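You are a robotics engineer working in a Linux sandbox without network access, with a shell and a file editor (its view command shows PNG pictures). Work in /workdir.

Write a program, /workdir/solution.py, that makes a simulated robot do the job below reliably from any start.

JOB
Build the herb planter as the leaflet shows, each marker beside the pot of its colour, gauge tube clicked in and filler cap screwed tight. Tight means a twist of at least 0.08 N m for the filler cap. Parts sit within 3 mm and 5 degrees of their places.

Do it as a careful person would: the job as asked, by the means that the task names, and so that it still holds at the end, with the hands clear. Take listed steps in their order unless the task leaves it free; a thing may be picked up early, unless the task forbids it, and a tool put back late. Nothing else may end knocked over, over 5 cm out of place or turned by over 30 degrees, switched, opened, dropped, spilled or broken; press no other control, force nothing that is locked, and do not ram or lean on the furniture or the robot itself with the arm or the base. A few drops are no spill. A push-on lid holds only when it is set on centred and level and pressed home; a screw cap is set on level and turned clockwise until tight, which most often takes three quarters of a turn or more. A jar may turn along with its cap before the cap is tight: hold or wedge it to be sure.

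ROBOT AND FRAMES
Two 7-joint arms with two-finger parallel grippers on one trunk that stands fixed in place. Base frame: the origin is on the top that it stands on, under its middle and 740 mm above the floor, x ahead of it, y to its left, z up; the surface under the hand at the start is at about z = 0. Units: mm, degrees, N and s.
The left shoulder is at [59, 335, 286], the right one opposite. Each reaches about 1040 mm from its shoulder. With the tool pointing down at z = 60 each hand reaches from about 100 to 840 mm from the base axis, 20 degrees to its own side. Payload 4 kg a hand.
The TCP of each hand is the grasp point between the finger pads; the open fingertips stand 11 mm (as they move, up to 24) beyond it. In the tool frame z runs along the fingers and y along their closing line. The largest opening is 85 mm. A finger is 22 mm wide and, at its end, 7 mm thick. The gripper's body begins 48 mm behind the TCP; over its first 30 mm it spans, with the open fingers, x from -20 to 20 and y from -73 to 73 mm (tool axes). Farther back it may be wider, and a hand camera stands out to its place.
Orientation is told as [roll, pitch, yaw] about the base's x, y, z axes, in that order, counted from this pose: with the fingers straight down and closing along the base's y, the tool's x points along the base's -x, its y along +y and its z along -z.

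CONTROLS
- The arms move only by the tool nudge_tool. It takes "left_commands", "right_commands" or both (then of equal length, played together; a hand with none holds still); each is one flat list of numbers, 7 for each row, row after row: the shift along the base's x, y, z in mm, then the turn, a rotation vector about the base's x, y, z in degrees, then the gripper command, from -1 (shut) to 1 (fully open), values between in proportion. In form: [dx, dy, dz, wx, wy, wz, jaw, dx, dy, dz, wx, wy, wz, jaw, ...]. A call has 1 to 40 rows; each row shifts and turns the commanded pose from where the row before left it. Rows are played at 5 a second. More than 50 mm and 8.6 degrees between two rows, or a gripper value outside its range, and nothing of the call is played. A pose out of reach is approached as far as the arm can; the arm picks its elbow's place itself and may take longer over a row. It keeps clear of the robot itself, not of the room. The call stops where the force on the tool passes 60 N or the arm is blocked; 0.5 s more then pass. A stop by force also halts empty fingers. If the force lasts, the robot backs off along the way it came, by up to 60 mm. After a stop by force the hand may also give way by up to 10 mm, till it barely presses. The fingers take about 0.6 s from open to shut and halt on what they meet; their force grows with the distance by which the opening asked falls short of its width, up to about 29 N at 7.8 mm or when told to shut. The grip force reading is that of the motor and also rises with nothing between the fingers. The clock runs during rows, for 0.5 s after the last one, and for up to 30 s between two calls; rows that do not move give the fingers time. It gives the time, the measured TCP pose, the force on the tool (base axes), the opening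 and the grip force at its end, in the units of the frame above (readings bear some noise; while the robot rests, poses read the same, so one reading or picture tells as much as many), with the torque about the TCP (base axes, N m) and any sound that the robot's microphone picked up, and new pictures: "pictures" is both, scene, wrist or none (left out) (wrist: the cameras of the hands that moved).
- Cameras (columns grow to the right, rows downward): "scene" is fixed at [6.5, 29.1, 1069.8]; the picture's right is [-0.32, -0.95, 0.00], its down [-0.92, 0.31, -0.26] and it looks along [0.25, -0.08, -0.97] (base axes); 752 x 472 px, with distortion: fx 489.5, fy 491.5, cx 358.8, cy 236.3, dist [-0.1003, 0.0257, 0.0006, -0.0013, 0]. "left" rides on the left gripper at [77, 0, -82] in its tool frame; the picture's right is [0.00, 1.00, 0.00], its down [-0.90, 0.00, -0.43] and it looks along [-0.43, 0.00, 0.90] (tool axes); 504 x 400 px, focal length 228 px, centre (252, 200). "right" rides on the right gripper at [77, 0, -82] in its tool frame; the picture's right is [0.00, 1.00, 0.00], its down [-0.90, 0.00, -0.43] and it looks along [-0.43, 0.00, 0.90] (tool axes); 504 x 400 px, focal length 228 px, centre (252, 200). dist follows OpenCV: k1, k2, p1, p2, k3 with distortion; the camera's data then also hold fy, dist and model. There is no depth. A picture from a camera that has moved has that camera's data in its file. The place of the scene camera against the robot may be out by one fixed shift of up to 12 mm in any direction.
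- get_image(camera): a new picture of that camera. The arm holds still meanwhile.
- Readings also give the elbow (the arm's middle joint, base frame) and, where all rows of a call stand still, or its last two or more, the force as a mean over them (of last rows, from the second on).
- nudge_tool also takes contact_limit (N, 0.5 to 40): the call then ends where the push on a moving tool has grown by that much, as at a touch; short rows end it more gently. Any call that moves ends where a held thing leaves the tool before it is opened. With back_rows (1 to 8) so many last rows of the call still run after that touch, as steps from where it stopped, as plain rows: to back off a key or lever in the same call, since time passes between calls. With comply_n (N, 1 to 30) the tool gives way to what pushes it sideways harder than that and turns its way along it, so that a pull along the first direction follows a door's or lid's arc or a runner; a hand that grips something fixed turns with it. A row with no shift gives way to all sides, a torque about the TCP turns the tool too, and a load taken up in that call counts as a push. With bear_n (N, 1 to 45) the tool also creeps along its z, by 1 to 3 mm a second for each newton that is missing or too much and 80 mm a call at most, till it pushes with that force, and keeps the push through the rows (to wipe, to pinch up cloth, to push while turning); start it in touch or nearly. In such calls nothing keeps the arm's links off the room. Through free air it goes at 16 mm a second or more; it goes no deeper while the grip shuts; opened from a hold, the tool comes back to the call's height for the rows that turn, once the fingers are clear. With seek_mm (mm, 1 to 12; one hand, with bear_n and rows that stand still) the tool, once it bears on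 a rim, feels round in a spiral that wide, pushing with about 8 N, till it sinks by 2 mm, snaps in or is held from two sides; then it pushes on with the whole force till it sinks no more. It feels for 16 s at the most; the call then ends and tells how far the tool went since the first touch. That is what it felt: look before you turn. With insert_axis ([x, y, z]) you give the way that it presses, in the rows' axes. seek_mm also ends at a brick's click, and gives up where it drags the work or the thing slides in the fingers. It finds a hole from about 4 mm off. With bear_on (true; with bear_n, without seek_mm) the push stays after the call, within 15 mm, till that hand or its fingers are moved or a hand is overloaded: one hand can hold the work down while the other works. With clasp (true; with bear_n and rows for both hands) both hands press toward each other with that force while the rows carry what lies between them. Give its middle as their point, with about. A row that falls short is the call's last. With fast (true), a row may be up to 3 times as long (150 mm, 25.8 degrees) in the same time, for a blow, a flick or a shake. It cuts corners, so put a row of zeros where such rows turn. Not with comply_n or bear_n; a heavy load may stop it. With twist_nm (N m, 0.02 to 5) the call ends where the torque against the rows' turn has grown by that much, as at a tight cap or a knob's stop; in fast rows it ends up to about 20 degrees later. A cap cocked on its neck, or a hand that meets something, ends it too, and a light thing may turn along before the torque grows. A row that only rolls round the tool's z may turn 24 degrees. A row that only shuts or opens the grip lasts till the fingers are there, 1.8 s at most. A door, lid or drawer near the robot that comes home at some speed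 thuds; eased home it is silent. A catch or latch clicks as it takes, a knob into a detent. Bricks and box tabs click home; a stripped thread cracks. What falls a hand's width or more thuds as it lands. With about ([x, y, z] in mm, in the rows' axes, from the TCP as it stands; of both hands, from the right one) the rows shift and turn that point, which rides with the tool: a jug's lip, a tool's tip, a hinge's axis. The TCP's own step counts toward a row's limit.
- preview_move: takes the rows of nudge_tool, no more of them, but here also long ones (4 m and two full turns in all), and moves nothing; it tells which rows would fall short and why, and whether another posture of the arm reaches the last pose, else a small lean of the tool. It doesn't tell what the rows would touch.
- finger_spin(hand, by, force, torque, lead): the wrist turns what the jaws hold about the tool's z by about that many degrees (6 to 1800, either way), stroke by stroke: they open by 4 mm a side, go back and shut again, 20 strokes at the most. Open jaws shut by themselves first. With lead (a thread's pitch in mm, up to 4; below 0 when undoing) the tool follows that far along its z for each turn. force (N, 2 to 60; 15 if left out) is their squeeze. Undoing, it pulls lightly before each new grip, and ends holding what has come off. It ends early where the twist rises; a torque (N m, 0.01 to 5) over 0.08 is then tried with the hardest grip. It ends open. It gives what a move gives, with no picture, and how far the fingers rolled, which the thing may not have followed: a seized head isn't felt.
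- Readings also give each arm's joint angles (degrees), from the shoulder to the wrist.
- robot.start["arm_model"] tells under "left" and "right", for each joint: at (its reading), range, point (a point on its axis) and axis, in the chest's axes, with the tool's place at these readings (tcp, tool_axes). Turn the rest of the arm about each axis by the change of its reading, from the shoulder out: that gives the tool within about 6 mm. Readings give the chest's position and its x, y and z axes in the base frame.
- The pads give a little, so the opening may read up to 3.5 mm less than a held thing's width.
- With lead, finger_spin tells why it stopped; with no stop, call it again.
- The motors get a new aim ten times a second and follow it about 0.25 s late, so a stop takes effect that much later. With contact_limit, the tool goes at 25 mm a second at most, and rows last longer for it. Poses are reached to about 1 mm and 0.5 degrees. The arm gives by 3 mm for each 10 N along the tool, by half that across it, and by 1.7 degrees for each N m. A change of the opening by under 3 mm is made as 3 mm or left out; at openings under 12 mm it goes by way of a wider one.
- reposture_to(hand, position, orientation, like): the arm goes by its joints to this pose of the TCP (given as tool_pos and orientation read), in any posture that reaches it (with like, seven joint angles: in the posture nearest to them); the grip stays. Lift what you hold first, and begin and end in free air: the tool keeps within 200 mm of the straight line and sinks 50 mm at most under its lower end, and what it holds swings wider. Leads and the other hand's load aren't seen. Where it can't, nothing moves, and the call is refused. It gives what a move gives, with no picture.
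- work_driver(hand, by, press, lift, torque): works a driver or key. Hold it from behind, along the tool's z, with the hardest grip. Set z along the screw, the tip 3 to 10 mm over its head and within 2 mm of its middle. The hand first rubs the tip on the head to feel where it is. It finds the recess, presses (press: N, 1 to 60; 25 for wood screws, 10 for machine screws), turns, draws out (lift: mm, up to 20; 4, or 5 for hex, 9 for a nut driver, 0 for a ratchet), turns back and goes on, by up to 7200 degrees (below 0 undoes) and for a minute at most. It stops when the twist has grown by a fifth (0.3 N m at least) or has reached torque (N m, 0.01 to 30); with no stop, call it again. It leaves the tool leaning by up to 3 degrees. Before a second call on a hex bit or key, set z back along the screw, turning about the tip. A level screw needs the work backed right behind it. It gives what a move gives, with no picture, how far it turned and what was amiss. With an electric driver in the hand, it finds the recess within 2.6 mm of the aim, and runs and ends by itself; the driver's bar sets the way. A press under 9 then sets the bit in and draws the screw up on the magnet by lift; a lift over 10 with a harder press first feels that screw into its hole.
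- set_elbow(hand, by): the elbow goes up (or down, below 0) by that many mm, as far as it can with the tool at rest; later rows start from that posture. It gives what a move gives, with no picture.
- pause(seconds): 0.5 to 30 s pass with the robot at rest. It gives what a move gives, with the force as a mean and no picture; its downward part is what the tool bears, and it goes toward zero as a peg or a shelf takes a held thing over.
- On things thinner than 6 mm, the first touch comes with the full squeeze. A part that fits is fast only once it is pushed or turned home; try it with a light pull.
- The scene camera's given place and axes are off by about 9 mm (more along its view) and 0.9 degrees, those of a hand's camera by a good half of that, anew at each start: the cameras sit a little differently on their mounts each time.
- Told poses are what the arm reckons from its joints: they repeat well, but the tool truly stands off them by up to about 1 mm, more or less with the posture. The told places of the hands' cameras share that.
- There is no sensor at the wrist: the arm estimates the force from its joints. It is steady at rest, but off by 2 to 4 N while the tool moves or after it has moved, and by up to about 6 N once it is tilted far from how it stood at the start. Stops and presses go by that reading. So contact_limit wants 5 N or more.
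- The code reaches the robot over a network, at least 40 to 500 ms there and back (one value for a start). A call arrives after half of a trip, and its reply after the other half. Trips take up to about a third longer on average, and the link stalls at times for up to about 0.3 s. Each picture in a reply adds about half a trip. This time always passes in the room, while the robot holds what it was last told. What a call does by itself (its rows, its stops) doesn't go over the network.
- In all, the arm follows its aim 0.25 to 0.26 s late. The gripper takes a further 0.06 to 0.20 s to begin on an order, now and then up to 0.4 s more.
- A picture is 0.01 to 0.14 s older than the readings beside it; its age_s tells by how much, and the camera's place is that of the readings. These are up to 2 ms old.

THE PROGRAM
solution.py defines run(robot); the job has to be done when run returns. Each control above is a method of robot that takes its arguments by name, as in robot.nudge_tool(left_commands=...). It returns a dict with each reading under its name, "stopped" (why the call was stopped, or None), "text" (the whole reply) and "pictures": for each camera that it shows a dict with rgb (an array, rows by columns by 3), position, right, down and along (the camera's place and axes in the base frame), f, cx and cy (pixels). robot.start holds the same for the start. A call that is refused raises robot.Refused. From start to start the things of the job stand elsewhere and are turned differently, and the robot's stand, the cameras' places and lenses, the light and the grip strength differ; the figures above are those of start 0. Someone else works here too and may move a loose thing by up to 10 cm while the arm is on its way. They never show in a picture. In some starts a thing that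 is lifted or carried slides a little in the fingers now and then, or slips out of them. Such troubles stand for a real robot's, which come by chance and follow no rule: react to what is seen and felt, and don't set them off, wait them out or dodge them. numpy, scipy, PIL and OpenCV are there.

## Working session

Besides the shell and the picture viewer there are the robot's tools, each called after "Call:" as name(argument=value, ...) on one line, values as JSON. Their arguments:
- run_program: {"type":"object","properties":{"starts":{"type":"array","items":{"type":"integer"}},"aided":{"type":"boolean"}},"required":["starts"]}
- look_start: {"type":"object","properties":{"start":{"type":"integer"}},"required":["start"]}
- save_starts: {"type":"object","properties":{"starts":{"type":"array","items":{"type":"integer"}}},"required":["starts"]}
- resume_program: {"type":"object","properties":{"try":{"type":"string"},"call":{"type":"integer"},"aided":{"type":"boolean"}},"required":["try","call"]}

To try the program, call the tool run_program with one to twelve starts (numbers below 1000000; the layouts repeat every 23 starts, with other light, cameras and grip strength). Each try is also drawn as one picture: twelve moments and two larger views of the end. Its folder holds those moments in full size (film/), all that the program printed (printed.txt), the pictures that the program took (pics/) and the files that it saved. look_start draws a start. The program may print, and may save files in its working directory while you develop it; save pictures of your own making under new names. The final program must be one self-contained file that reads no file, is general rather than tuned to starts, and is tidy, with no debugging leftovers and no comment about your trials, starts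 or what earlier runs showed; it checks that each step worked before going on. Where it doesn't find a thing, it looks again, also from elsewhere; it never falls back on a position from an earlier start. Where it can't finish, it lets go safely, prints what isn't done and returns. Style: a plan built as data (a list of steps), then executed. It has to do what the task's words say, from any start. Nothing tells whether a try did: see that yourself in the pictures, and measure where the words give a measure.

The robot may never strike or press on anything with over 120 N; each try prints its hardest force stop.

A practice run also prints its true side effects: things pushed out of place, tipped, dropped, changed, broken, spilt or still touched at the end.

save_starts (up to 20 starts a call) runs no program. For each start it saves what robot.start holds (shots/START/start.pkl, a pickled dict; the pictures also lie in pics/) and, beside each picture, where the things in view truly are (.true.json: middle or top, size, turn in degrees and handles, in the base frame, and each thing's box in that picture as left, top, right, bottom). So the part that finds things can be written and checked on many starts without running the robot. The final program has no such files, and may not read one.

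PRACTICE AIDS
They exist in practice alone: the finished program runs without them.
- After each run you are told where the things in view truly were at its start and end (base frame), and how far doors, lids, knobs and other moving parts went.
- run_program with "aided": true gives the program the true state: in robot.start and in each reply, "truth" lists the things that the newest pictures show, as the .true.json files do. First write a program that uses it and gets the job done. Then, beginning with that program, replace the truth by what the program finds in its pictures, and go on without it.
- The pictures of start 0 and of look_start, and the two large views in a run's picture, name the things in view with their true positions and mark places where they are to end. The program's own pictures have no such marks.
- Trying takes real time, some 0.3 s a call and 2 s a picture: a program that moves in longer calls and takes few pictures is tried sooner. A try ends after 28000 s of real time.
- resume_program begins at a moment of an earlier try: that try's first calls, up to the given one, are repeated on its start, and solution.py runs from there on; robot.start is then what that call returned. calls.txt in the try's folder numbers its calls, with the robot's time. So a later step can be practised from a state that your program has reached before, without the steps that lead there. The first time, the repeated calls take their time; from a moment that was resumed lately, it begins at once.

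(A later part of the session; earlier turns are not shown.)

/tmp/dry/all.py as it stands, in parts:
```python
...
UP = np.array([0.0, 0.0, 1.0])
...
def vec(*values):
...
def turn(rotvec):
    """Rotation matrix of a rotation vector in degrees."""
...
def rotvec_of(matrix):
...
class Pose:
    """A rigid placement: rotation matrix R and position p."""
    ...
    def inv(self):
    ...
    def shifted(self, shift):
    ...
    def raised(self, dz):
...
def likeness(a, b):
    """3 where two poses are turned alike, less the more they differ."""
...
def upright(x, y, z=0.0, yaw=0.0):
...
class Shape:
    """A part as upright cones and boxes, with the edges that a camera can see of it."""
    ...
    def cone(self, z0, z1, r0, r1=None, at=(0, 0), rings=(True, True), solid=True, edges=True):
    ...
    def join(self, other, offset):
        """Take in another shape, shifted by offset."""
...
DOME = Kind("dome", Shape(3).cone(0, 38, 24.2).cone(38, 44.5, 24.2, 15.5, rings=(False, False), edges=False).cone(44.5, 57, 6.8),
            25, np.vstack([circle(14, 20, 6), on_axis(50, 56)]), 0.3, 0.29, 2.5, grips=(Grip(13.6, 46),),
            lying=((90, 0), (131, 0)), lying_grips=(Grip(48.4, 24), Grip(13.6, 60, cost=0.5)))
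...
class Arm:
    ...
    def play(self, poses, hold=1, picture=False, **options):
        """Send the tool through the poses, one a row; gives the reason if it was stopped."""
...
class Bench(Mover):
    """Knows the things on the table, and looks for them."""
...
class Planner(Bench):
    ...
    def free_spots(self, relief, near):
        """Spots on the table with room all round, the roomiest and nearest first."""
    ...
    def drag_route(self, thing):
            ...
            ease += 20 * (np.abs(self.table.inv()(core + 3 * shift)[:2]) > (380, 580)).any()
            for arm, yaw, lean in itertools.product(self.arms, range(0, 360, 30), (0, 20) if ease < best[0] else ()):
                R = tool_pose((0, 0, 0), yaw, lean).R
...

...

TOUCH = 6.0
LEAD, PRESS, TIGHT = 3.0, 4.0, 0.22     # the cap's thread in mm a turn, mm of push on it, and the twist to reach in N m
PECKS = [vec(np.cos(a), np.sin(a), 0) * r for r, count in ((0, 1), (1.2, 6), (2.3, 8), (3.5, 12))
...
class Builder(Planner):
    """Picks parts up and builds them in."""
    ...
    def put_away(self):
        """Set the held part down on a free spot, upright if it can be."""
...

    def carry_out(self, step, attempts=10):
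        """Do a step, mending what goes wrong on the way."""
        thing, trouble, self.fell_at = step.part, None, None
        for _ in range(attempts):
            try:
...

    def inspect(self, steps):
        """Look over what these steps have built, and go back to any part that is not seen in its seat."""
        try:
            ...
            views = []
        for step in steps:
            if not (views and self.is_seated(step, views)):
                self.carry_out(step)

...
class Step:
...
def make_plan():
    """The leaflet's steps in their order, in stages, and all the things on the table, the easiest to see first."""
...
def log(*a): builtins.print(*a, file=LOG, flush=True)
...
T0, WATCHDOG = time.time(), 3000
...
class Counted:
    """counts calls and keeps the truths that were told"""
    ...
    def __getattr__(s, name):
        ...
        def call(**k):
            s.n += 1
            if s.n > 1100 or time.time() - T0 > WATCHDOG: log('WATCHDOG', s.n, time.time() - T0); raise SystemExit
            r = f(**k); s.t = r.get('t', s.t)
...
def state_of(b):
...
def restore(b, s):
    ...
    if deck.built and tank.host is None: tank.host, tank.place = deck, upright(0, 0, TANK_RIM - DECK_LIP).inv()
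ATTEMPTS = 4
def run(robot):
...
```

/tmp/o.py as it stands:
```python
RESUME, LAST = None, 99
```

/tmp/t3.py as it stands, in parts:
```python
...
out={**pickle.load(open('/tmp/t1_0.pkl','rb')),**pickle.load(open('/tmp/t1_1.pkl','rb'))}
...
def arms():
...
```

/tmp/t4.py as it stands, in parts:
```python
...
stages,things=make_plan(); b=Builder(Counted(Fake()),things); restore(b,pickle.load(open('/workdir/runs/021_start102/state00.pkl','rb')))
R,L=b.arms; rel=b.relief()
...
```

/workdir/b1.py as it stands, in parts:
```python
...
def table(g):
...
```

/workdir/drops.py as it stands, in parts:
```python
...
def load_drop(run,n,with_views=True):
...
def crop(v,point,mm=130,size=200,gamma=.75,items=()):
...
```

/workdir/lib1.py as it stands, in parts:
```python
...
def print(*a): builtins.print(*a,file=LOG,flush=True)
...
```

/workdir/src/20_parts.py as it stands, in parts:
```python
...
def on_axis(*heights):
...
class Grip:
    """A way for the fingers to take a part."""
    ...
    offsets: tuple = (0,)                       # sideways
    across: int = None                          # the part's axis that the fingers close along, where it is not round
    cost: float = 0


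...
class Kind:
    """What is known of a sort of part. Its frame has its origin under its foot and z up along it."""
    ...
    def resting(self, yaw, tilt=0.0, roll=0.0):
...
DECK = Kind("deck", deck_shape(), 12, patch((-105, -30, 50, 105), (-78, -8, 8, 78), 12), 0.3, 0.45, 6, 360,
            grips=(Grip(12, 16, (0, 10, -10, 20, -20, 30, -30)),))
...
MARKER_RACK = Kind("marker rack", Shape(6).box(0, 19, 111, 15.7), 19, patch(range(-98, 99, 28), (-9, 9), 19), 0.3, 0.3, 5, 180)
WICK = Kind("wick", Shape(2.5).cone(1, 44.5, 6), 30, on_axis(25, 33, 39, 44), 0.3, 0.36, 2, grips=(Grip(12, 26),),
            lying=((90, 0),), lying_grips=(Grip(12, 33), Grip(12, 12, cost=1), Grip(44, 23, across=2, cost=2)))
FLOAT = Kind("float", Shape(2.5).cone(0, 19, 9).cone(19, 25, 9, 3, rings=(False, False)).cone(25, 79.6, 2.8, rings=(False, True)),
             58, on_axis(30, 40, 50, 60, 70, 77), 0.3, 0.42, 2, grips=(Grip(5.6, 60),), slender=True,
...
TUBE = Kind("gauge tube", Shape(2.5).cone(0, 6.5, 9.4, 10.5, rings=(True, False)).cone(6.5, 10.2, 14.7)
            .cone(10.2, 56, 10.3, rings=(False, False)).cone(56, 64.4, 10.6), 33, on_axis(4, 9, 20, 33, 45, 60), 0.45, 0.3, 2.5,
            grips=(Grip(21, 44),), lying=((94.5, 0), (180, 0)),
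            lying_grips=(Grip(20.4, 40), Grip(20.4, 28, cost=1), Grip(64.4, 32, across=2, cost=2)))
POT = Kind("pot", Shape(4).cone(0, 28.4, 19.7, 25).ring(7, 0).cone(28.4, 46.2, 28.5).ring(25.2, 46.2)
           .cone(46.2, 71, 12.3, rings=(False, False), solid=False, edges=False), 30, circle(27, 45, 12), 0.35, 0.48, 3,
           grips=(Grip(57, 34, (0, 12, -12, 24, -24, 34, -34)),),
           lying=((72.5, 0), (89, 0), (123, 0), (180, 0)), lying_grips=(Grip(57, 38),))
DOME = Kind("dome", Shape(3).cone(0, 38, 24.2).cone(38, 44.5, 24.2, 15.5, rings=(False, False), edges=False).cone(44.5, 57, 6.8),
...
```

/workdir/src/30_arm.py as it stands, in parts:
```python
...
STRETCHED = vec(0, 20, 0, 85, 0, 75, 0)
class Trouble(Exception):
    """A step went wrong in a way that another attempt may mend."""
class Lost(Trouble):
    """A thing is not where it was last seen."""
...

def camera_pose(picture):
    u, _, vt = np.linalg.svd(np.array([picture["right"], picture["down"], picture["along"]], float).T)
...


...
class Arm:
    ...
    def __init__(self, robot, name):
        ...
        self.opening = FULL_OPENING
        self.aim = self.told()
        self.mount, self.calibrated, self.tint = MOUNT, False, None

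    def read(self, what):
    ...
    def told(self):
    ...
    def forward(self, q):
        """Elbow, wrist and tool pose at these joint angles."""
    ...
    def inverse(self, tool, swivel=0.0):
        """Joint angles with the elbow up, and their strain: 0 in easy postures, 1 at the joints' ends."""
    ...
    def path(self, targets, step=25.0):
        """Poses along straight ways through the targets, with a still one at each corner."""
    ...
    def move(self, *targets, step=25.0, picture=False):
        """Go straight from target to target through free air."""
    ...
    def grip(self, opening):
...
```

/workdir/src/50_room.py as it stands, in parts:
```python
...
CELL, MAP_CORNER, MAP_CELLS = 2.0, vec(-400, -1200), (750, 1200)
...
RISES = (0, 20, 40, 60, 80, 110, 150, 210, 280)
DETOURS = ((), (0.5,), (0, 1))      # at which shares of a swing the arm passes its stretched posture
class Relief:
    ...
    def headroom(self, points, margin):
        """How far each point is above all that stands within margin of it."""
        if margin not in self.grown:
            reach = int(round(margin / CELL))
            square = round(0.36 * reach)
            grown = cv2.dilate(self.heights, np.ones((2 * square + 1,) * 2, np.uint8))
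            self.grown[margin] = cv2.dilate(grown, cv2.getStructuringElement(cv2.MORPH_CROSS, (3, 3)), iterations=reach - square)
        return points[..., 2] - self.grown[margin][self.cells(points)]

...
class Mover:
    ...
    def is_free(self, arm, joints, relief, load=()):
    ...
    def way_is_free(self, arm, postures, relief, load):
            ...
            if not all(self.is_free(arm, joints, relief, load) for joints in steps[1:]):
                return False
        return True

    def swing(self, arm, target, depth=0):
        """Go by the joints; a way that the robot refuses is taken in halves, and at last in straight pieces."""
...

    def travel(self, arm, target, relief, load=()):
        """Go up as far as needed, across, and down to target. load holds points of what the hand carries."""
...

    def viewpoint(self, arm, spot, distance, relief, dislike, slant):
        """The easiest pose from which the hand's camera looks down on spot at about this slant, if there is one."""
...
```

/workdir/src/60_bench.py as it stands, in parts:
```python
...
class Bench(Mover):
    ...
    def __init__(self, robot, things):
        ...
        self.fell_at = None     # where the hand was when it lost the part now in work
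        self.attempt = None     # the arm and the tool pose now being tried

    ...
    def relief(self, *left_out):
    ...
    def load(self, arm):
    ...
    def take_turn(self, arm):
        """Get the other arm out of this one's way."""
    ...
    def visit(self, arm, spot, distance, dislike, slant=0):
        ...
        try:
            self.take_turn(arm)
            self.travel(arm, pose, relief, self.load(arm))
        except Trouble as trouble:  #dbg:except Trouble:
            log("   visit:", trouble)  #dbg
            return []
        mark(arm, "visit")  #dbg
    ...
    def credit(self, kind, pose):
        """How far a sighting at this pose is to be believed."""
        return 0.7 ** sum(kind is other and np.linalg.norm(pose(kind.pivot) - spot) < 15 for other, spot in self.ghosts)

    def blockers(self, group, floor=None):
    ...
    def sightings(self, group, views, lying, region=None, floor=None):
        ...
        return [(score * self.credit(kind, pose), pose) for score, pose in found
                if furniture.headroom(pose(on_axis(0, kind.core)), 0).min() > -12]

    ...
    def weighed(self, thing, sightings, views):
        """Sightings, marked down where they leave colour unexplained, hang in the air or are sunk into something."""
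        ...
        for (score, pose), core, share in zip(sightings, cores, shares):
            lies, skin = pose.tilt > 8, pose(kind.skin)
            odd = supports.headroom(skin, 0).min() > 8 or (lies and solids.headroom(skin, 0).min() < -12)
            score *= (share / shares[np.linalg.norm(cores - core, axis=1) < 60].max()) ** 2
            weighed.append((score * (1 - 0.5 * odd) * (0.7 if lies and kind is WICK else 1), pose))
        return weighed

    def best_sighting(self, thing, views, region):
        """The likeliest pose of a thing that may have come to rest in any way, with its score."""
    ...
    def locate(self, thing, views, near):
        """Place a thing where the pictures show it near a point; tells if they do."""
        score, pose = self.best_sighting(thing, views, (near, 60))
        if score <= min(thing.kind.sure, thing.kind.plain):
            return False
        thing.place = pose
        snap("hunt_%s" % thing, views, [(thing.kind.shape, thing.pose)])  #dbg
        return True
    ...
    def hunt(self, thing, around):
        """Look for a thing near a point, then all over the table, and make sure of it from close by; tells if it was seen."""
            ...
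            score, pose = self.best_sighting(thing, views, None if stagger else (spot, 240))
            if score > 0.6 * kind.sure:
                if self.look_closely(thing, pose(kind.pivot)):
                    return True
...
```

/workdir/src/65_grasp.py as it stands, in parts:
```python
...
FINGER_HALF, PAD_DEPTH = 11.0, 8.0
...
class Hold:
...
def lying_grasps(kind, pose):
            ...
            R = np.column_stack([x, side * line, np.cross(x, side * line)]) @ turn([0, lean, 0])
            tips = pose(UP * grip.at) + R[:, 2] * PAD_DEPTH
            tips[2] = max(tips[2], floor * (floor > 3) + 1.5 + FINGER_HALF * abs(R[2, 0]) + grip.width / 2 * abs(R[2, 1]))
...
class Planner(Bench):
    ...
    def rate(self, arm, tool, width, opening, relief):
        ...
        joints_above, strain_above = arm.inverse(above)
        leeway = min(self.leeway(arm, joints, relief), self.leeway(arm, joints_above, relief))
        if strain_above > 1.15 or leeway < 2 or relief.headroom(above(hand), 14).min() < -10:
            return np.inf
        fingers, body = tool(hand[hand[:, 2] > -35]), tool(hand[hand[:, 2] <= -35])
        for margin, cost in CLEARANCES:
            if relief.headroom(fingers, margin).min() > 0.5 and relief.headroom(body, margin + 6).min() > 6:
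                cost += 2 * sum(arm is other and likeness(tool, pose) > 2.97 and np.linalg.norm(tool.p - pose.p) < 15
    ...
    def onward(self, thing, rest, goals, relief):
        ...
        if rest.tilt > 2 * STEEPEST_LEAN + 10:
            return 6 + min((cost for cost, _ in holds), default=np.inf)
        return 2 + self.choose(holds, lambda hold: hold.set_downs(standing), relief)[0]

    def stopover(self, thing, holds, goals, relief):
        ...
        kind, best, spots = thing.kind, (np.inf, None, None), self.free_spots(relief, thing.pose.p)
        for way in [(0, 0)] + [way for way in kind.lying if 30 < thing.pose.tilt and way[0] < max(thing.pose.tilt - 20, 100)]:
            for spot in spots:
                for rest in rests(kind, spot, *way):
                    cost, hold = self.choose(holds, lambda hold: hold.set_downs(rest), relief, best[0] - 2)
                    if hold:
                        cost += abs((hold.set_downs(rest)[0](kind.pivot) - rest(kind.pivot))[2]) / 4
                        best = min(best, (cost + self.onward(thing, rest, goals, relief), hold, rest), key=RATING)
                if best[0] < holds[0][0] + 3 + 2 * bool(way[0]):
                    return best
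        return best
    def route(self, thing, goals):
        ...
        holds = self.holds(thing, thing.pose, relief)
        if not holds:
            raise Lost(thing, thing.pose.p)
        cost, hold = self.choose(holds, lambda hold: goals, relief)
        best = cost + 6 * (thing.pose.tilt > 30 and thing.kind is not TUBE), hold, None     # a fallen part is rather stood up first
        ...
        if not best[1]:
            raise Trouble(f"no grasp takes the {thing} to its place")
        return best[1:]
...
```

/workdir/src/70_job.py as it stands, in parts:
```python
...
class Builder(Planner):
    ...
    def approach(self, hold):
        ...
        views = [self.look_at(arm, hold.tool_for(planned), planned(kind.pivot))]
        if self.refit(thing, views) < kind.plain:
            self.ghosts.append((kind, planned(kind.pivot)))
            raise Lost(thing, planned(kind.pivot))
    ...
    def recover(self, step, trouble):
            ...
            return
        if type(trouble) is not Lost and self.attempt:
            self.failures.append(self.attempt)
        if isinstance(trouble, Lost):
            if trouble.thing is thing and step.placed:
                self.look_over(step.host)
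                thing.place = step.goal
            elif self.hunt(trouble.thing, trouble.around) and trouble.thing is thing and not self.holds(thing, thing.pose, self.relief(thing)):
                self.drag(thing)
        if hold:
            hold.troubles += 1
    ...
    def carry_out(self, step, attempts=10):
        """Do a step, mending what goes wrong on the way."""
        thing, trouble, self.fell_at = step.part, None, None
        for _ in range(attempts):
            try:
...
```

```bash
cd /workdir && grep -E "gather (wick|float|marker)" runs/021_start10[1-4]/log.txt | cut -c1-300; ls runs/021_start102/ov*survey* | wc -l; python3 - <<'E'
import cv2,glob,numpy as np
f=sorted(glob.glob('/workdir/runs/021_start102/ov*_survey.jpg'))
ims=[cv2.imread(x) for x in f[:6]]
cv2.imwrite('/workdir/v/a.png',np.vstack([np.hstack(ims[:3]),np.hstack(ims[3:6])]))
E
```

```text
runs/021_start101/log.txt:   gather float rack 0.79 [ 457.4 -486.7    0.6] 91 0 | 0.58 [ 457.9 -536.9    0.7] 91 0
runs/021_start101/log.txt:   gather marker rack 0.79 [475.7 113.1   1.6] 90 0 | 0.52 [475.7 169.7   1.6] 90 0
runs/021_start101/log.txt:   gather float 0.78 [ 457.9 -546.6    4.1] 0 0
runs/021_start101/log.txt:   gather wick 0.76 [ 441.6 -335.2    1.3] 0 0 | 0.73 [ 404.3 -357.4    1.1] 0 0 | 0.67 [ 376.9 -218.8    1.7] 0 0 | 0.44 [ 567.9 -453.8   -0. ] 0 0 | 0.10 [ 537.7 -307.7    0.8] 0 0
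runs/021_start102/log.txt:   gather float rack 0.82 [ 409.5 -378.6    0.8] 90 0 | 0.55 [ 409.6 -483.8    0.4] 90 0
runs/021_start102/log.txt:   gather marker rack 0.83 [425.4 213.    1.2] 90 0 | 0.56 [425.5 264.6   1. ] 90 0
runs/021_start102/log.txt:   gather float 0.72 [ 409.7 -438.5    3.4] 0 0
runs/021_start102/log.txt:   gather wick 0.77 [  39.  -210.8    1.8] -0 0 | 0.68 [ 423.2 -164.3    1.1] -0 0 | 0.38 [ 501.9 -279.9    4.6] 83 90 | 0.37 [ 528.8 -280.2    7.5] 92 90 | 0.35 [ 555.  -279.3    7.4] 93 90
runs/021_start103/log.txt:   gather float rack 0.76 [ 458.2 -519.6    0.9] 87 0 | 0.55 [ 455.9 -573.3    0.3] 87 0
runs/021_start103/log.txt:   gather marker rack 0.80 [476.4 113.4   1.5] 90 0 | 0.61 [476.4 158.5   1.8] 90 0
runs/021_start103/log.txt:   gather float 0.71 [ 455.4 -579.3    3.9] 0 0
runs/021_start103/log.txt:   gather wick 0.70 [ 487.  -178.6    1.8] -0 0 | 0.69 [ 424.1 -313.6    1.9] 0 0 | 0.69 [ 459.2 -208.9    1.5] -0 0 | 0.53 [ 147.  -323.5    0.2] 0 0
runs/021_start104/log.txt:   gather float rack 0.80 [ 430.8 -506.9    1.4] 97 0 | 0.47 [ 425.3 -459.8    1.2] 97 0
runs/021_start104/log.txt:   gather marker rack 0.77 [474.4 112.6   1.2] 90 0 | 0.56 [474.5 163.9   1.4] 90 0
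runs/021_start104/log.txt:   gather float 0.75 [ 437.7 -566.1    3.9] -0 0
runs/021_start104/log.txt:   gather wick 0.67 [ 303.9 -401.     2. ] -0 0 | 0.65 [ 284.1 -371.2    1.7] -0 0 | 0.57 [399.5 -75.9  -0.9] 0 0 | 0.57 [ 442.9 -252.9    1.8] -0 0 | 0.13 [ 527.3 -304.9   -1.1] -0 0
17
```

View /workdir/v/a.png

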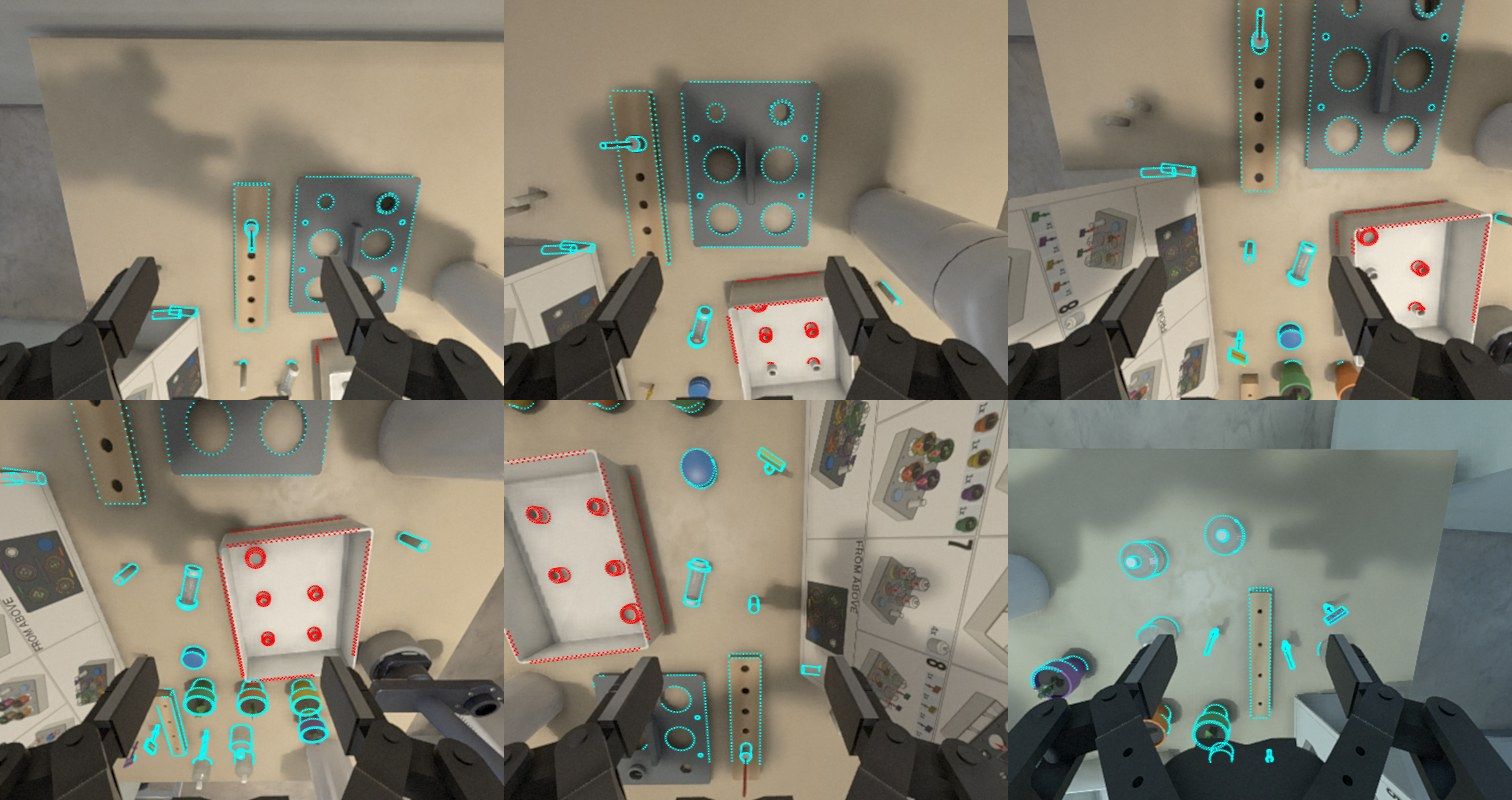

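```bash
cd /workdir && python3 - <<'E'
def sub(p,a,b,n=1):
    s=open(p).read(); assert s.count(a)>=1,(p,a); open(p,'w').write(s.replace(a,b) if n==0 else s.replace(a,b,n))
# parts
sub('src/20_parts.py','''    across: int = None                          # the part's axis that the fingers close along, where it is not round
''','''    across: int = None                          # the part's axis that the fingers close along, where it is not round
    depth: float = 8.0                          # how far the fingertips go past the axis of a lying part
''')
sub('src/20_parts.py','''lying_grips=(Grip(57, 38),))''','''
           lying_grips=(Grip(57, 38), Grip(45, 2, cost=2), Grip(46.2, 23.1, across=2, depth=-14.3, cost=3)))''')
sub('src/20_parts.py','(180, 0)), \n','(180, 0)),\n')
sub('src/20_parts.py','''WICK = Kind("wick", Shape(2.5).cone(1, 44.5, 6), 30, on_axis(25, 33, 39, 44), 0.3, 0.36, 2, grips=(Grip(12, 26),),
''','''WICK = Kind("wick", Shape(2.5).cone(1, 44.5, 6), 30, on_axis(25, 33, 39, 44), 0.3, 0.36, 2,
            grips=(Grip(12, 26, (0, 12, -12, 25, -25, 35, -35, 45, -45)),),
''')
sub('src/65_grasp.py','tips = pose(UP * grip.at) + R[:, 2] * PAD_DEPTH','tips = pose(UP * grip.at) + R[:, 2] * grip.depth')
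# arm
sub('src/30_arm.py','''def camera_pose(''','''class Hemmed(Trouble):
    """A part lies so that no grasp gets it on its way."""


def camera_pose(''')
sub('src/30_arm.py','''        self.aim = self.told()
        self.mount,''','''        self.aim = self.told()
        self.refuge = None      # the last pose at which the hand was known to be clear of everything
        self.mount,''')
# room
sub('src/50_room.py','''        """How far each point is above all that stands within margin of it."""
        if margin not in self.grown:
            reach = int(round(margin / CELL))
            square = round(0.36 * reach)
            grown = cv2.dilate(self.heights, np.ones((2 * square + 1,) * 2, np.uint8))
            self.grown[margin] = cv2.dilate(grown, cv2.getStructuringElement(cv2.MORPH_CROSS, (3, 3)), iterations=reach - square)
''','''        """How far each point is above all that stands within margin of it; a margin below 0 trims the things instead."""
        if margin not in self.grown:
            grow, reach = cv2.dilate if margin > 0 else cv2.erode, int(round(abs(margin) / CELL))
            square = round(0.36 * reach)
            grown = grow(self.heights, np.ones((2 * square + 1,) * 2, np.uint8))
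            self.grown[margin] = grow(grown, cv2.getStructuringElement(cv2.MORPH_CROSS, (3, 3)), iterations=reach - square)
''')
s=open('src/50_room.py').read()
a=s.index('    def travel(self'); b=s.index('    def viewpoint(self')
s=s[:a]+'''    def find_way(self, arm, target, relief, load):
        """The poses of a free way to target: one over the hand, any on a detour, and one over target."""
        for shares, (up, down) in itertools.product(DETOURS, sorted(itertools.product(RISES, repeat=2), key=sum)):
            start, end = arm.aim.raised(up), target.raised(down)
            (first, first_strain), (last, strain) = arm.inverse(start) if up else (arm.joints, 0), arm.inverse(end)
            detour = [STRETCHED + (first + share * (last - first)) * vec(1, 0, 0, 0, 0, 0, 1) for share in shares]
            if (max(first_strain, strain) < 1.3 and self.is_free(arm, first, relief, load) and self.is_free(arm, last, relief, load)
                    and self.way_is_free(arm, [first, *detour, last], relief, load)):
                return start, [arm.forward(joints)[2] for joints in detour], end
        return None

    def travel(self, arm, target, relief, load=()):
        """Go up as far as needed, across, and down to target. load holds points of what the hand carries."""
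        way = self.find_way(arm, target, relief, load)
        if not way and arm.refuge:
            log("   back to refuge", arm.aim.p, arm.refuge.p)  #dbg
            refuge, arm.refuge = arm.refuge, None
            arm.move(refuge)
            way = self.find_way(arm, target, relief, load)
        if not way:
            raise Trouble(f"the {arm.name} arm has no free way")
        start, detour, end = way
        rises, sinks = start.p[2] > arm.aim.p[2], end.p[2] > target.p[2]
        if not detour and np.linalg.norm((target.p - start.p)[:2]) < 160 and likeness(target, start) > 2.9:
            arm.refuge = end
            return arm.move(*[start] * int(rises), *[end] * int(sinks), target, picture=True)
        if rises:
            arm.move(start)
        for pose in detour + [end]:
            self.swing(arm, pose)
        arm.refuge = end
        if sinks:
            arm.move(target, picture=True)

'''+s[b:]
open('src/50_room.py','w').write(s)
# bench
p='src/60_bench.py'
sub(p,'''        self.attempt = None ''','''        self.studied = None     # the pose that the last close look gave
        self.attempt = None ''')
sub(p,'''        """How far a sighting at this pose is to be believed."""
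        return 0.7 ** sum(kind is other and np.linalg.norm(pose(kind.pivot) - spot) < 15 for other, spot in self.ghosts)
''','''        """How far a sighting at this pose is to be believed; many an edge looks like a lying wick."""
        ghosts = sum(kind is other and np.linalg.norm(pose(kind.pivot) - spot) < 15 for other, spot in self.ghosts)
        return 0.7 ** (ghosts + (kind is WICK and pose.tilt > 8))
''')
sub(p,'furniture.headroom(pose(on_axis(0, kind.core)), 0).min() > -12]','furniture.headroom(pose(on_axis(0, kind.core)), 6).min() > -14]')
sub(p,'''            lies, skin = pose.tilt > 8, pose(kind.skin)
            odd = supports.headroom(skin, 0).min() > 8 or (lies and solids.headroom(skin, 0).min() < -12)
            score *= (share / shares[np.linalg.norm(cores - core, axis=1) < 60].max()) ** 2
            weighed.append((score * (1 - 0.5 * odd) * (0.7 if lies and kind is WICK else 1), pose))
''','''            skin = pose(kind.skin)
            odd = supports.headroom(skin, 4).min() > 8 or (pose.tilt > 8 and solids.headroom(skin, -6).min() < -12)
            weighed.append((score * (1 - 0.5 * odd) * (share / shares[np.linalg.norm(cores - core, axis=1) < 60].max()) ** 2, pose))
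''')
sub(p,'''        score, pose = self.best_sighting(thing, views, (near, 60))
        if score <= min(thing.kind.sure, thing.kind.plain):
            return False
        thing.place = pose
''','''        score, pose = self.best_sighting(thing, views, (near, 60))
        if not score or score <= min(thing.kind.sure, thing.kind.plain) * self.credit(thing.kind, pose):
            return False
        thing.place = pose
''')
sub(p,'''            return False
        for other in self.things:''','''            return False
        self.studied = thing.place
        for other in self.things:''')
sub(p,'''            if score > 0.6 * kind.sure:
                if self.look_closely''','''            if score > 0.5 * kind.sure:
                if self.look_closely''')
# planner
p='src/65_grasp.py'
sub(p,'''        leeway = min(self.leeway(arm, joints, relief), self.leeway(arm, joints_above, relief))
        if strain_above > 1.15 or leeway < 2 or relief.headroom(above(hand), 14).min() < -10:
            return np.inf
''','''        leeway = min(self.leeway(arm, joints, relief), self.leeway(arm, joints_above, relief))
        if strain_above > 1.15 or leeway < 2 or relief.headroom(above(hand), 14).min() < -10:
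            return np.inf
        if leeway < 100:
            leeway = min(leeway, self.leeway(arm, arm.inverse(above.raised(80))[0], relief))
''')
sub(p,'''            return 6 + min((cost for cost, _ in holds), default=np.inf)
        return 2 + self.choose(''','''            return 10 + min((cost for cost, _ in holds), default=np.inf)
        return 7 + self.choose(''')
sub(p,'''                    cost, hold = self.choose(holds, lambda hold: hold.set_downs(rest), relief, best[0] - 2)
''','''                    cost, hold = self.choose(holds, lambda hold: hold.set_downs(rest), relief, best[0] - (further if way[0] else 1))
''')
sub(p,'''                if best[0] < holds[0][0] + 3 + 2 * bool(way[0]):
''','''                if best[0] < holds[0][0] + 3 + further * bool(way[0]):
''')
sub(p,'''        for way in [(0, 0)] + [way for way in kind.lying if 30''','''        further = 2 if kind is TUBE else 7      # the least that the rest of the way costs from a lying pose
        for way in [(0, 0)] + [way for way in kind.lying if 30''')
sub(p,'''        if not holds:
            raise Lost(thing, thing.pose.p)
        cost, hold''','''        if not holds:
            raise Hemmed(f"the fingers have no room round the {thing}")
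        cost, hold''')
sub(p,'''raise Trouble(f"no grasp takes the {thing} to its place")''','''raise Hemmed(f"no grasp takes the {thing} to its place")''')
# job
p='src/70_job.py'
sub(p,'''        self.take_turn(arm)
        planned = thing.pose
''','''        self.take_turn(arm)
        if arm.width > hold.opening + 5:
            arm.grip(hold.opening)
        planned = thing.pose
''')
sub(p,'''        if self.refit(thing, views) < kind.plain:
''','''        if self.refit(thing, views) < kind.plain * (0.7 if planned is self.studied else 1):
''')
sub(p,'''        if type(trouble) is not Lost and self.attempt:
            self.failures.append(self.attempt)
        if isinstance(trouble, Lost):
            if trouble.thing is thing and step.placed:
                self.look_over(step.host)
                thing.place = step.goal
            elif self.hunt(trouble.thing, trouble.around) and trouble.thing is thing and not self.holds(thing, thing.pose, self.relief(thing)):
                self.drag(thing)
''','''        if self.attempt:
            self.failures.append(self.attempt)
            self.attempt = None
        if isinstance(trouble, Lost) and trouble.thing is thing and step.placed:
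            self.look_over(step.host)
            thing.place = step.goal
        elif isinstance(trouble, Lost):
            self.hunt(trouble.thing, trouble.around)
        elif isinstance(trouble, Hemmed) and thing.place is self.studied:
            self.drag(thing)
        elif isinstance(trouble, Hemmed):
            self.hunt(thing, thing.pose.p)
''')
sub(p,'''        thing, trouble, self.fell_at = step.part, None, None
''','''        thing, trouble, self.fell_at, self.attempt = step.part, None, None, None
''')
E
cat > /tmp/t5.py <<'E'
import sys; sys.path.insert(0,'/workdir')
exec(open('/tmp/t3.py').read().split("for k,((run")[0])
def chain(b,thing,line):
    kind=thing.kind; t0=time.process_time()
    stages,_=make_plan(); step=[s for s in sum(stages,[]) if s.part.kind is kind and s.part.colour==thing.colour][0]
    tank,deck=b.things[:2]
    if step.host.kind is DECK: deck.place=tank.pose@upright(0,0,53)
    goals=spins(kind,(deck if step.host.kind is DECK else tank).pose@step.seat)
    for it in range(5):
        try: hold,rest=b.route(thing,goals)
        except Hemmed as e:
            try: arm,tool,shift=b.drag_route(thing); line+=' DRAG'; thing.place=thing.pose.shifted(shift); continue
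            except Trouble as e: line+=' STUCK'; break
        line+=' -%s%.0f/w%.0f-> %s'%(hold.arm.name[0],180-hold.tool_for(thing.pose).tilt,hold.width,'goal' if rest is None else '%.0f'%rest.tilt)
        if rest is None: break
        thing.place=rest
    print(line,'%.0fs'%(time.process_time()-t0),flush=True)
cases=[]
for (run,n),seen in sorted(out.items()):
    if seen and Pose(*seen[0][1:]).tilt>30: cases.append((run,n,Pose(*seen[0][1:])))
for run,st,col,xy,yaw,tilt in [('101',9,'purple',(145.2,-34.5),24,123),('103',8,'green',(344,84),176,72.5),('103',9,'purple',(168,-74),8,72.5),('104',8,'green',(223.7,-47.9),142,72.5),('104',8,'green',(248.2,-77.4),117,72.5)]:
    cases.append(('021_start'+run,(st,col),POT.resting(yaw,tilt).shifted((*xy,0))))
for k,(run,n,pose) in enumerate(cases):
    if k%2!=int(sys.argv[1]): continue
    if isinstance(n,int): b,thing,_,spot,T=load_drop(run,n,False)
    else:
        s=pickle.load(open(f'/workdir/runs/{run}/state{n[0]:02d}.pkl','rb')); _,things=make_plan()
        for t,(pl,host,built) in zip(things,s['things']): t.place,t.host,t.built=None if pl is None else Pose(*pl),None if host is None else things[host],built
        b=object.__new__(Builder); b.things=things; b.table=Pose(*s['table']); b.leaflet=Pose(*s['leaflet']); b.ghosts=[]; b.hold=None; b.failures=[]
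        thing=[t for t in things if t.kind is POT and t.colour==n[1]][0]
    if sys.argv[2:] and thing.kind.name not in sys.argv[2:]: continue
    b.arms=arms(); thing.place=pose
    chain(b,thing,'%s %s:%s %.0f'%(thing.kind.name[-6:],run[-3:],n,pose.tilt))
E
(timeout 280 python3 /tmp/t5.py 0 pot > /tmp/t3_0.txt 2>&1 & timeout 280 python3 /tmp/t5.py 1 pot > /tmp/t3_1.txt 2>&1; wait); cat /tmp/t3_0.txt /tmp/t3_1.txt | cut -c1-200 | head -80; python3 /tmp/t4.py | tail -8
```

```text
pot t14:12 123 DRAG -r20/w57-> 72 -r40/w57-> 0 -r12/w57-> goal 11s
pot t15:12 89 -l10/w46-> 72 -r40/w57-> 0 -l12/w57-> goal 6s
pot t19:1 73 -l10/w57-> 72 -r30/w57-> 0 -l12/w57-> goal 4s
pot t19:6 72 STUCK 1s
pot t20:1 73 -l10/w45-> 72 -l40/w57-> 0 -l12/w57-> goal 3s
pot t20:6 72 -r0/w57-> 72 -r30/w57-> 0 -r0/w57-> goal 3s
pot t20:12 123 -r0/w57-> 89 -l50/w57-> 0 -l0/w57-> goal 17s
pot t22:12 123 -l20/w45-> 72 -l50/w57-> 0 -l0/w57-> goal 7s
pot 101:(9, 'purple') 123 -l30/w45-> 72 -l30/w57-> 0 -r34/w57-> goal 11s
pot 103:(9, 'purple') 72 -l10/w45-> 72 -l30/w57-> 0 -l34/w57-> goal 6s
pot 104:(8, 'green') 72 DRAG -r26/w46-> 72 -r30/w57-> 0 -r24/w57-> goal 7s
pot t14:6 123 -r30/w45-> 72 -r40/w57-> 0 -r0/w57-> goal 8s
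pot t15:1 72 -r40/w57-> 0 -l0/w57-> goal 4s
pot t18:1 72 -l18/w46-> 72 -r40/w57-> 0 -l12/w57-> goal 5s
pot t21:6 72 -r50/w57-> 0 -r12/w57-> goal 1s
pot t21:12 72 -r20/w45-> 72 -r30/w57-> 0 -r0/w57-> goal 8s
pot 103:(8, 'green') 72 -r20/w46-> 72 -r40/w57-> 0 -r0/w57-> goal 4s
pot 104:(8, 'green') 72 DRAG -r10/w57-> 72 -r50/w57-> 0 -r24/w57-> goal 8s
[ 501.9 -279.9    4.6]
[ 528.8 -280.2    7.5]
3.68 right [ 54.8  45.5 -42.  134.3  23.1  46.8 137.5] 252
4.03 left [-78.3  44.3   0.   98.9  42.6  36.3  73.4] 72
4.38 left [-72.5  46.4   0.  102.1  60.2  40.2  52.1] 98
4.40 right [ 33.   53.8 -42.7 131.7  16.9  48.4 133.8] 294
5.12 left [ -72.1   50.3    0.    91.6   47.3   51.2 -127.7] 54
5.55 left [ -67.3   54.5    0.    90.8   55.6   58.2 -138.4] 61
```

```bash
cd /workdir && cat > /tmp/t6.py <<'E'
import sys; sys.path.insert(0,'/workdir')
from drops import *
out={**pickle.load(open('/tmp/t1_0.pkl','rb')),**pickle.load(open('/tmp/t1_1.pkl','rb'))}
rows=[]
for a in sys.argv[1:]:
    r,n=a.split(':'); run='020_start'+r; n=int(n)
    b,thing,views,spot,T=load_drop(run,n); pose=Pose(*out[run,n][0][1:])
    print(a,thing,pose(thing.kind.pivot),'table',b.table.inv()(pose.p),'leaflet',b.leaflet.p,pose.yaw,pose.tilt,T and (T['centre'],T['tilt']))
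    rows.append(np.hstack([crop(v,pose(thing.kind.pivot),220,300,items=[(thing.kind.shape,pose)]) for v in (views*4)[:4]]))
cv2.imwrite('/workdir/v/a.png',np.vstack(rows)[:,:,::-1])
E
python3 /tmp/t6.py 19:6 20:9 20:14 14:14
```

```text
19:6 purple pot [ 3.36 92.41 26.64] table [-350.93  293.04   17.62] leaflet [ 548.14 -174.21   -0.  ] 65.91985640386582 72.49999793336437 ([10.0, 90.0, 30.0], 72)
20:9 yellow marker [536.    -9.17   5.33] table [230.19  83.64  44.86] leaflet [539.43 -63.09   0.  ] -79.48104657896987 149.24471041390842 ([546.0, -7.0, 25.0], 149)
20:14 orange marker [632.07 157.53   3.32] table [329.58 283.35   7.01] leaflet [539.43 -63.09   0.  ] -35.166143507988004 94.5999988545471 None
14:14 orange marker [557.43 -75.72  50.44] table [225.45  87.17  90.24] leaflet [ 539.57 -190.48    0.  ] 89.33394044268569 149.9028957731585 None
```

View /workdir/v/a.png

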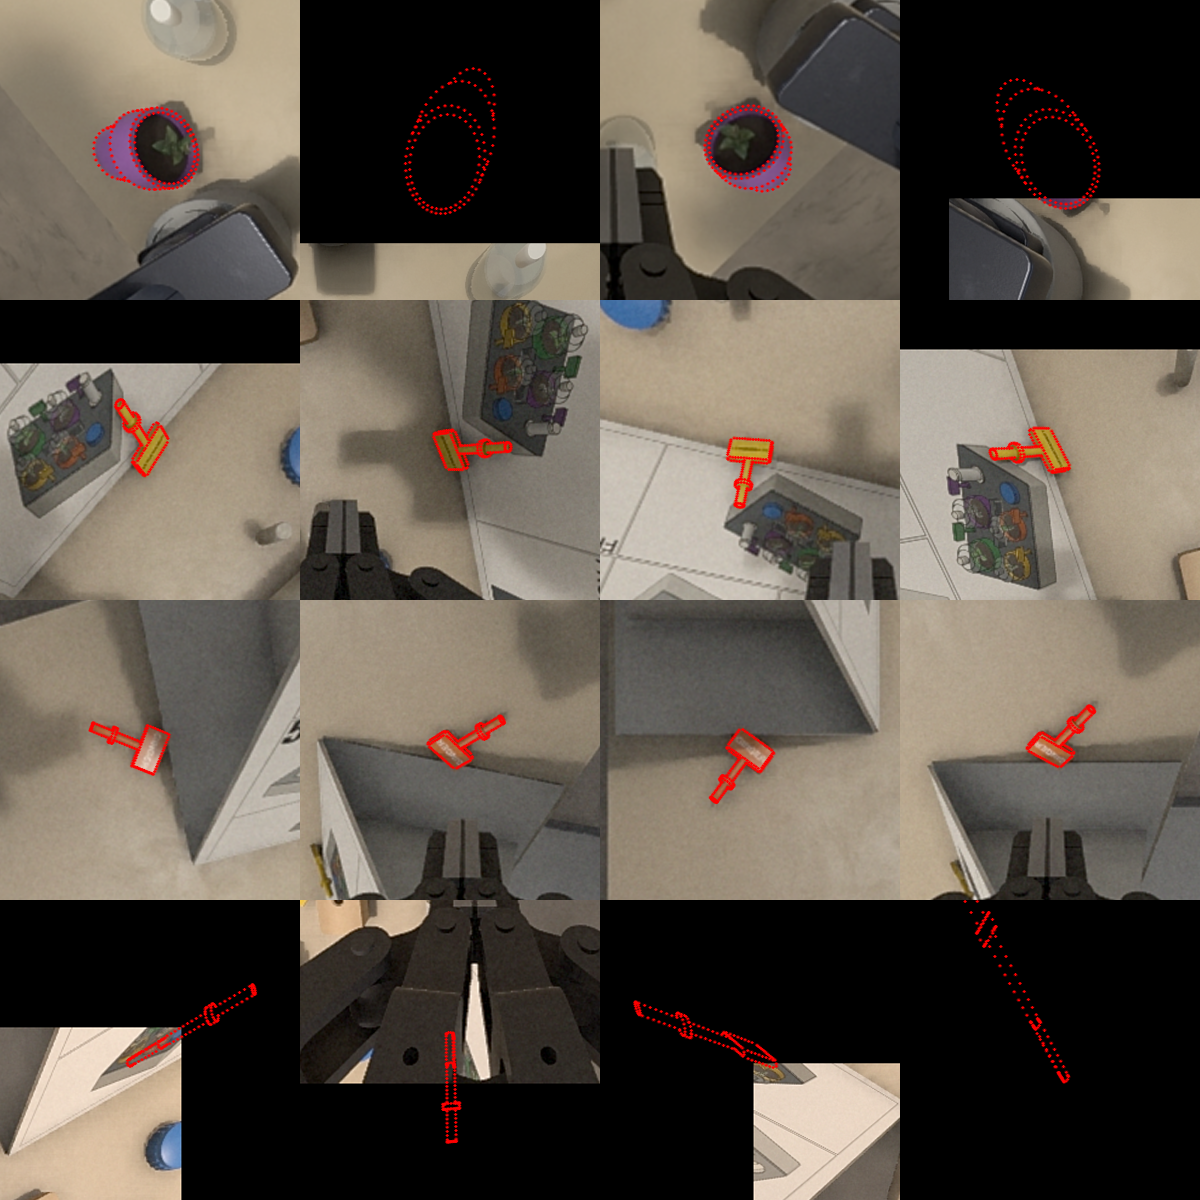

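```bash
cd /workdir && python3 - <<'E'
import glob,re
best={}
for f in sorted(glob.glob('runs/0*_start*/state00.pkl')):
    r=f.split('/')[1]; best[int(r.split('start')[1])%23]=r
print(len(best),' '.join(best[k] for k in sorted(best)))
E
cat src/80_plan.py | tail -22; sed -n 1,30p dry.py | head -5; cat summ.py
```

```text
22 017_start0 017_start1 017_start2 015_start3 017_start4 017_start5 015_start6 017_start7 015_start8 021_start101 021_start102 021_start103 021_start104 019_start13 020_start14 020_start15 019_start16 020_start18 020_start19 020_start20 020_start21 020_start22
    finish: str = ""
    placed: bool = False

    @property
    def goal(self):
        return self.host.pose @ self.seat


def make_plan():
    """The leaflet's steps in their order, in stages, and all the things on the table, the easiest to see first."""
    tank, deck = Thing(TANK, "pale"), Thing(DECK, "pale")
    inside = [Step(Thing(WICK, "felt"), tank, upright(*at, TANK_FLOOR), 8) for at in POT_HOLES.values()]
    inside += [Step(Thing(FLOAT, "red"), tank, upright(*GAUGE_HOLE, TANK_FLOOR), 8)]
    cover = [Step(deck, tank, upright(0, 0, TANK_RIM - DECK_LIP))]
    on_top = [Step(Thing(CAP, "blue"), deck, upright(*FILLER_NECK, DECK_TOP), 8, "screw"),
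              Step(Thing(TUBE, "pale"), deck, upright(*GAUGE_HOLE, DECK_TOP - 6.5), 5, "click")]
    on_top += [Step(Thing(POT, colour), deck, upright(*at, DECK_TOP - 27.8), 6) for colour, at in POT_HOLES.items()]
    on_top += [Step(Thing(DOME, "pale"), deck, upright(*at, DECK_TOP + 12), 3.5) for at in POT_HOLES.values()]
    on_top += [Step(Thing(MARKER, colour), deck, upright(*at, DECK_TOP - 15), 6) for colour, at in MARKER_HOLES.items()]
    things = [tank, Thing(FLOAT_RACK, "wood"), Thing(MARKER_RACK, "wood")] + [step.part for step in inside + cover + on_top]
    order = [TANK, DECK, FLOAT_RACK, MARKER_RACK, POT, CAP, FLOAT, DOME, TUBE, MARKER, WICK]
    return [inside, cover, on_top], sorted(things, key=lambda thing: order.index(thing.kind))
"""kinematic dry run: python3 dry.py RUN STATE  (no pictures; vision is taken as right)"""
import sys,os,pickle,time,glob,subprocess
os.makedirs('/tmp/dry',exist_ok=True); os.chdir('/tmp/dry')
src="".join(open(f).read() for f in sorted(glob.glob("/workdir/src/[1-9]*.py"))+["/workdir/src/dbg.py","/workdir/src/"+os.environ.get("X","x_run.py")])
open('/tmp/dry/all.py','w').write(src)
"""python3 summ.py RUN...: one line per step"""
import sys,re,glob
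for run in sys.argv[1:]:
  for d in sorted(glob.glob('/workdir/runs/%s*'%run)):
    T=open(d+'/log.txt').read(); print('==',d.split('/')[-1],T.strip().split('\n')[-1][:70])
    for blk in T.split('\nSTEP ')[1:]:
        blk,_,ins=blk.partition('\nINSPECT')
        L=blk.split('\n'); g=lambda k:[l for l in L if l.strip().startswith(k)]
        f=lambda k,rx,n=6:'/'.join(re.search(rx,l).group(1).replace('0.','.') for l in g(k)[:n])
        chk=g('check'); 
        print(' ',L[0].split(' call')[0][:10].ljust(10),''.join(l.strip()[0].upper()+re.search(r'lean (\d+)',l).group(1) for l in g('left at')+g('right at'))[:12].ljust(3),f('refit',r'share (\S+)'),'L',f('lowered',r'left (\S+)',3),'x%d'%len(g('lowered')) if len(g('lowered'))>1 else '',
              'chk','/'.join(re.search(r'share (\S+)',l).group(1)[1:] for l in chk[:5]),'T%d'%len(g('TROUBLE')) if g('TROUBLE') else '','SLID'*len(g('SLID')),'DROP'*len(g('DROPPED')),'UNCONF'*len(g('UNCONF')),'GIVEN'*len(g('GIVEN')))
        if ins: print('    inspect',' '.join(x[1:] for x in re.findall(r'check .* share (\S+)',ins)),'T%d'%ins.count('TROUBLE'),'UNCONF'*ins.count('UNCONF'))
```

```bash
cd /workdir && python3 - <<'E'
def sub(p,a,b,n=1):
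    s=open(p).read(); assert s.count(a)>=1,(p,a); open(p,'w').write(s.replace(a,b) if n==0 else s.replace(a,b,n))
sub('src/65_grasp.py','(0, 20) if ease < best[0] else ()','(0, 20, 40) if ease < best[0] else ()')
sub('src/70_job.py','''    def inspect(self, steps):''','''    def carry_out_all(self, steps):
        """Do steps whose order is free; one that fails is taken up again after the others."""
        put_off = []
        for step in steps:
            try:
                self.carry_out(step)
            except Trouble:
                put_off.append(step)
                if self.hold:
                    self.put_away()
        for step in put_off:
            self.carry_out(step)

    def inspect(self, steps):''')
sub('src/70_job.py','def carry_out(self, step, attempts=10):','def carry_out(self, step):')
sub('src/70_job.py','for _ in range(attempts):','for _ in range(ATTEMPTS):')
sub('src/70_job.py','TOUCH = 6.0\n','ATTEMPTS = 9\nTOUCH = 6.0\n')
sub('src/90_run.py','''            for step in steps:
                builder.carry_out(step)
''','''            for _, alike in itertools.groupby(steps, lambda step: step.part.kind):
                builder.carry_out_all(alike)
''')
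s=open('src/x_run.py').read().split('ATTEMPTS = 4')[0]
open('src/x_old_run.py','w').write(open('src/x_run.py').read())
s+='''ATTEMPTS, WATCHDOG, INJECT, SKIP = 6, 3400, [], ()
PENDING, STEPS = [], []
def inject(b, hold):
    if not PENDING: return
    rng = PENDING.pop(); arm = hold.arm
    h = rng.uniform(5, 80); spin = np.r_[rng.normal(size=2) * rng.choice([1, 8, 12]), 0]
    if hold.thing.kind is DOME: h, spin = 10 + h / 2, rotvec_of(arm.aim.R @ turn([0, rng.choice([-22, 22]), 0]) @ arm.aim.R.T)
    top = arm.aim.raised(h); tilted = Pose(turn(spin) @ top.R, top.p)
    if arm.inverse(top.raised(40))[1] > 1.1: top = arm.aim
    arm.move(top)
    if h > 15 and arm.inverse(tilted.raised(50))[1] < 1: arm.move(tilted); top = tilted
    arm.opening = hold.width + 14
    drift = np.r_[rng.normal(size=2) * rng.choice([2, 10]), 40]
    arm.play(arm.path([top.shifted(drift)], 12), hold=3); arm.aim = arm.told()
    log('   INJECTED from %.0f' % (h + 24), spin, drift)
    if hasattr(b.robot.r, 'kin'):
        k = hold.thing.kind; b.robot.r.width = 0; b.fallen = k.resting(rng.uniform(0, 360), *k.lying[rng.integers(len(k.lying))]).shifted(b.free_spots(b.relief(), top.p)[0])
    raise Trouble('injected drop')
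_make_plan, _survey, _carry_out, _inspect, _run = make_plan, Bench.survey, Builder.carry_out, Builder.inspect, run
def make_plan():
    stages, things = _make_plan(); STEPS[:] = sum(stages, []); return stages, things
class Done(Exception): pass
def survey(b):
    if RESUME: restore(b, pickle.load(open('/workdir/runs/%s/state%02d.pkl' % RESUME, 'rb')))
    else: _survey(b)
    for step in STEPS: step.placed = step.skip = step.part.built
    for i in SKIP: STEPS[i].skip = True
    b.rng = np.random.default_rng(int(abs(b.things[0].pose.p[0]) * 1000))
    b.drops = {int(b.rng.choice(group)) for group in INJECT}
def carry_out(b, step):
    i, robot = STEPS.index(step), b.robot
    if step.skip: return
    if i > LAST: pickle.dump(state_of(b), open('state%02d.pkl' % i, 'wb')); raise Done
    if time.time() - T0 > WATCHDOG - 400: log('OUT OF TIME'); raise Done
    if not b.hold and not hasattr(step, 'saved'): step.saved = pickle.dump(state_of(b), open('state%02d.pkl' % i, 'wb'))
    log('STEP', i, step.part, 'call', robot.n, 't %.0f cpu %.0f real %.0f' % (robot.t, time.process_time(), time.time() - T0))
    PENDING[:] = [b.rng] * (i in b.drops); b.drops.discard(i)
    try: _carry_out(b, step)
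    except Trouble as e: log('GIVEN UP', e); raise
def inspect(b, steps):
    steps = [s for s in steps if s.part.built]
    if steps and not all(s.skip for s in steps): log('INSPECT'); _inspect(b, steps)
Bench.survey, Builder.carry_out, Builder.inspect = survey, carry_out, inspect
Step.__eq__ = lambda a, b: a is b
def run(robot):
    import signal
    try: signal.alarm(WATCHDOG + 120)
    except Exception: pass
    robot = Counted(robot)
    try: _run(robot)
    except Done: pass
    except Exception: log('CRASH', traceback.format_exc())
    log('END', robot.n, robot.t, 'undone', [str(s.part) for s in STEPS if not s.part.built])
'''
open('src/x_run.py','w').write(s)
sub('src/dbg.py','s.n > 1100','s.n > 1300')
E
rm src/x_inj.py; grep -n "state_of\|Builder(" resurvey.py off.py live.py runs_io.py | head; ls runs/*_start17 -d
cat > /tmp/dryall.sh <<'E'
cd /workdir
A="017_start0 017_start1 017_start2 015_start3 017_start4 017_start5 015_start6 017_start7 015_start8 021_start101 021_start102"
B="021_start103 021_start104 019_start13 020_start14 020_start15 019_start16 020_start18 020_start19 020_start20 020_start21 020_start22"
(timeout 560 python3 -u dry.py $A > /tmp/dA.txt 2>&1 & timeout 560 python3 -u dry.py $B > /tmp/dB.txt 2>&1; wait); cut -c1-200 /tmp/dA.txt /tmp/dB.txt
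E
sed -i "s#open('/tmp/dry/all.py','w').write(src)#open('/tmp/dry/all.py','w').write(src) if not os.path.exists('/tmp/dry/all.py') or open('/tmp/dry/all.py').read()!=src else 0#" dry.py; timeout 100 python3 dry.py 017_start0
```

```text
resurvey.py:17:    steps,things=make_plan(); b=Builder(Counted(Fake()),things); t0=time.process_time()
resurvey.py:21:    if not os.path.exists(f): pickle.dump(state_of(b),open(f,'wb'))
runs/007_start17
runs/008_start17
runs/012_start17
The planter is built.
017_start0 24s sim 949 strain 0.7 END 399 949.489140338677 undone [] 1.1 0.7 0.7 2.3 0.9 3.4 1.7 inf 2.3 0.1 3.1 0.8 2.0 0.5 0.0 0.8 0.5 1.7 2.5 1.9 1.3
     STEP 6 filler cap  TROUBLE the hand has no room to turn the filler cap
```

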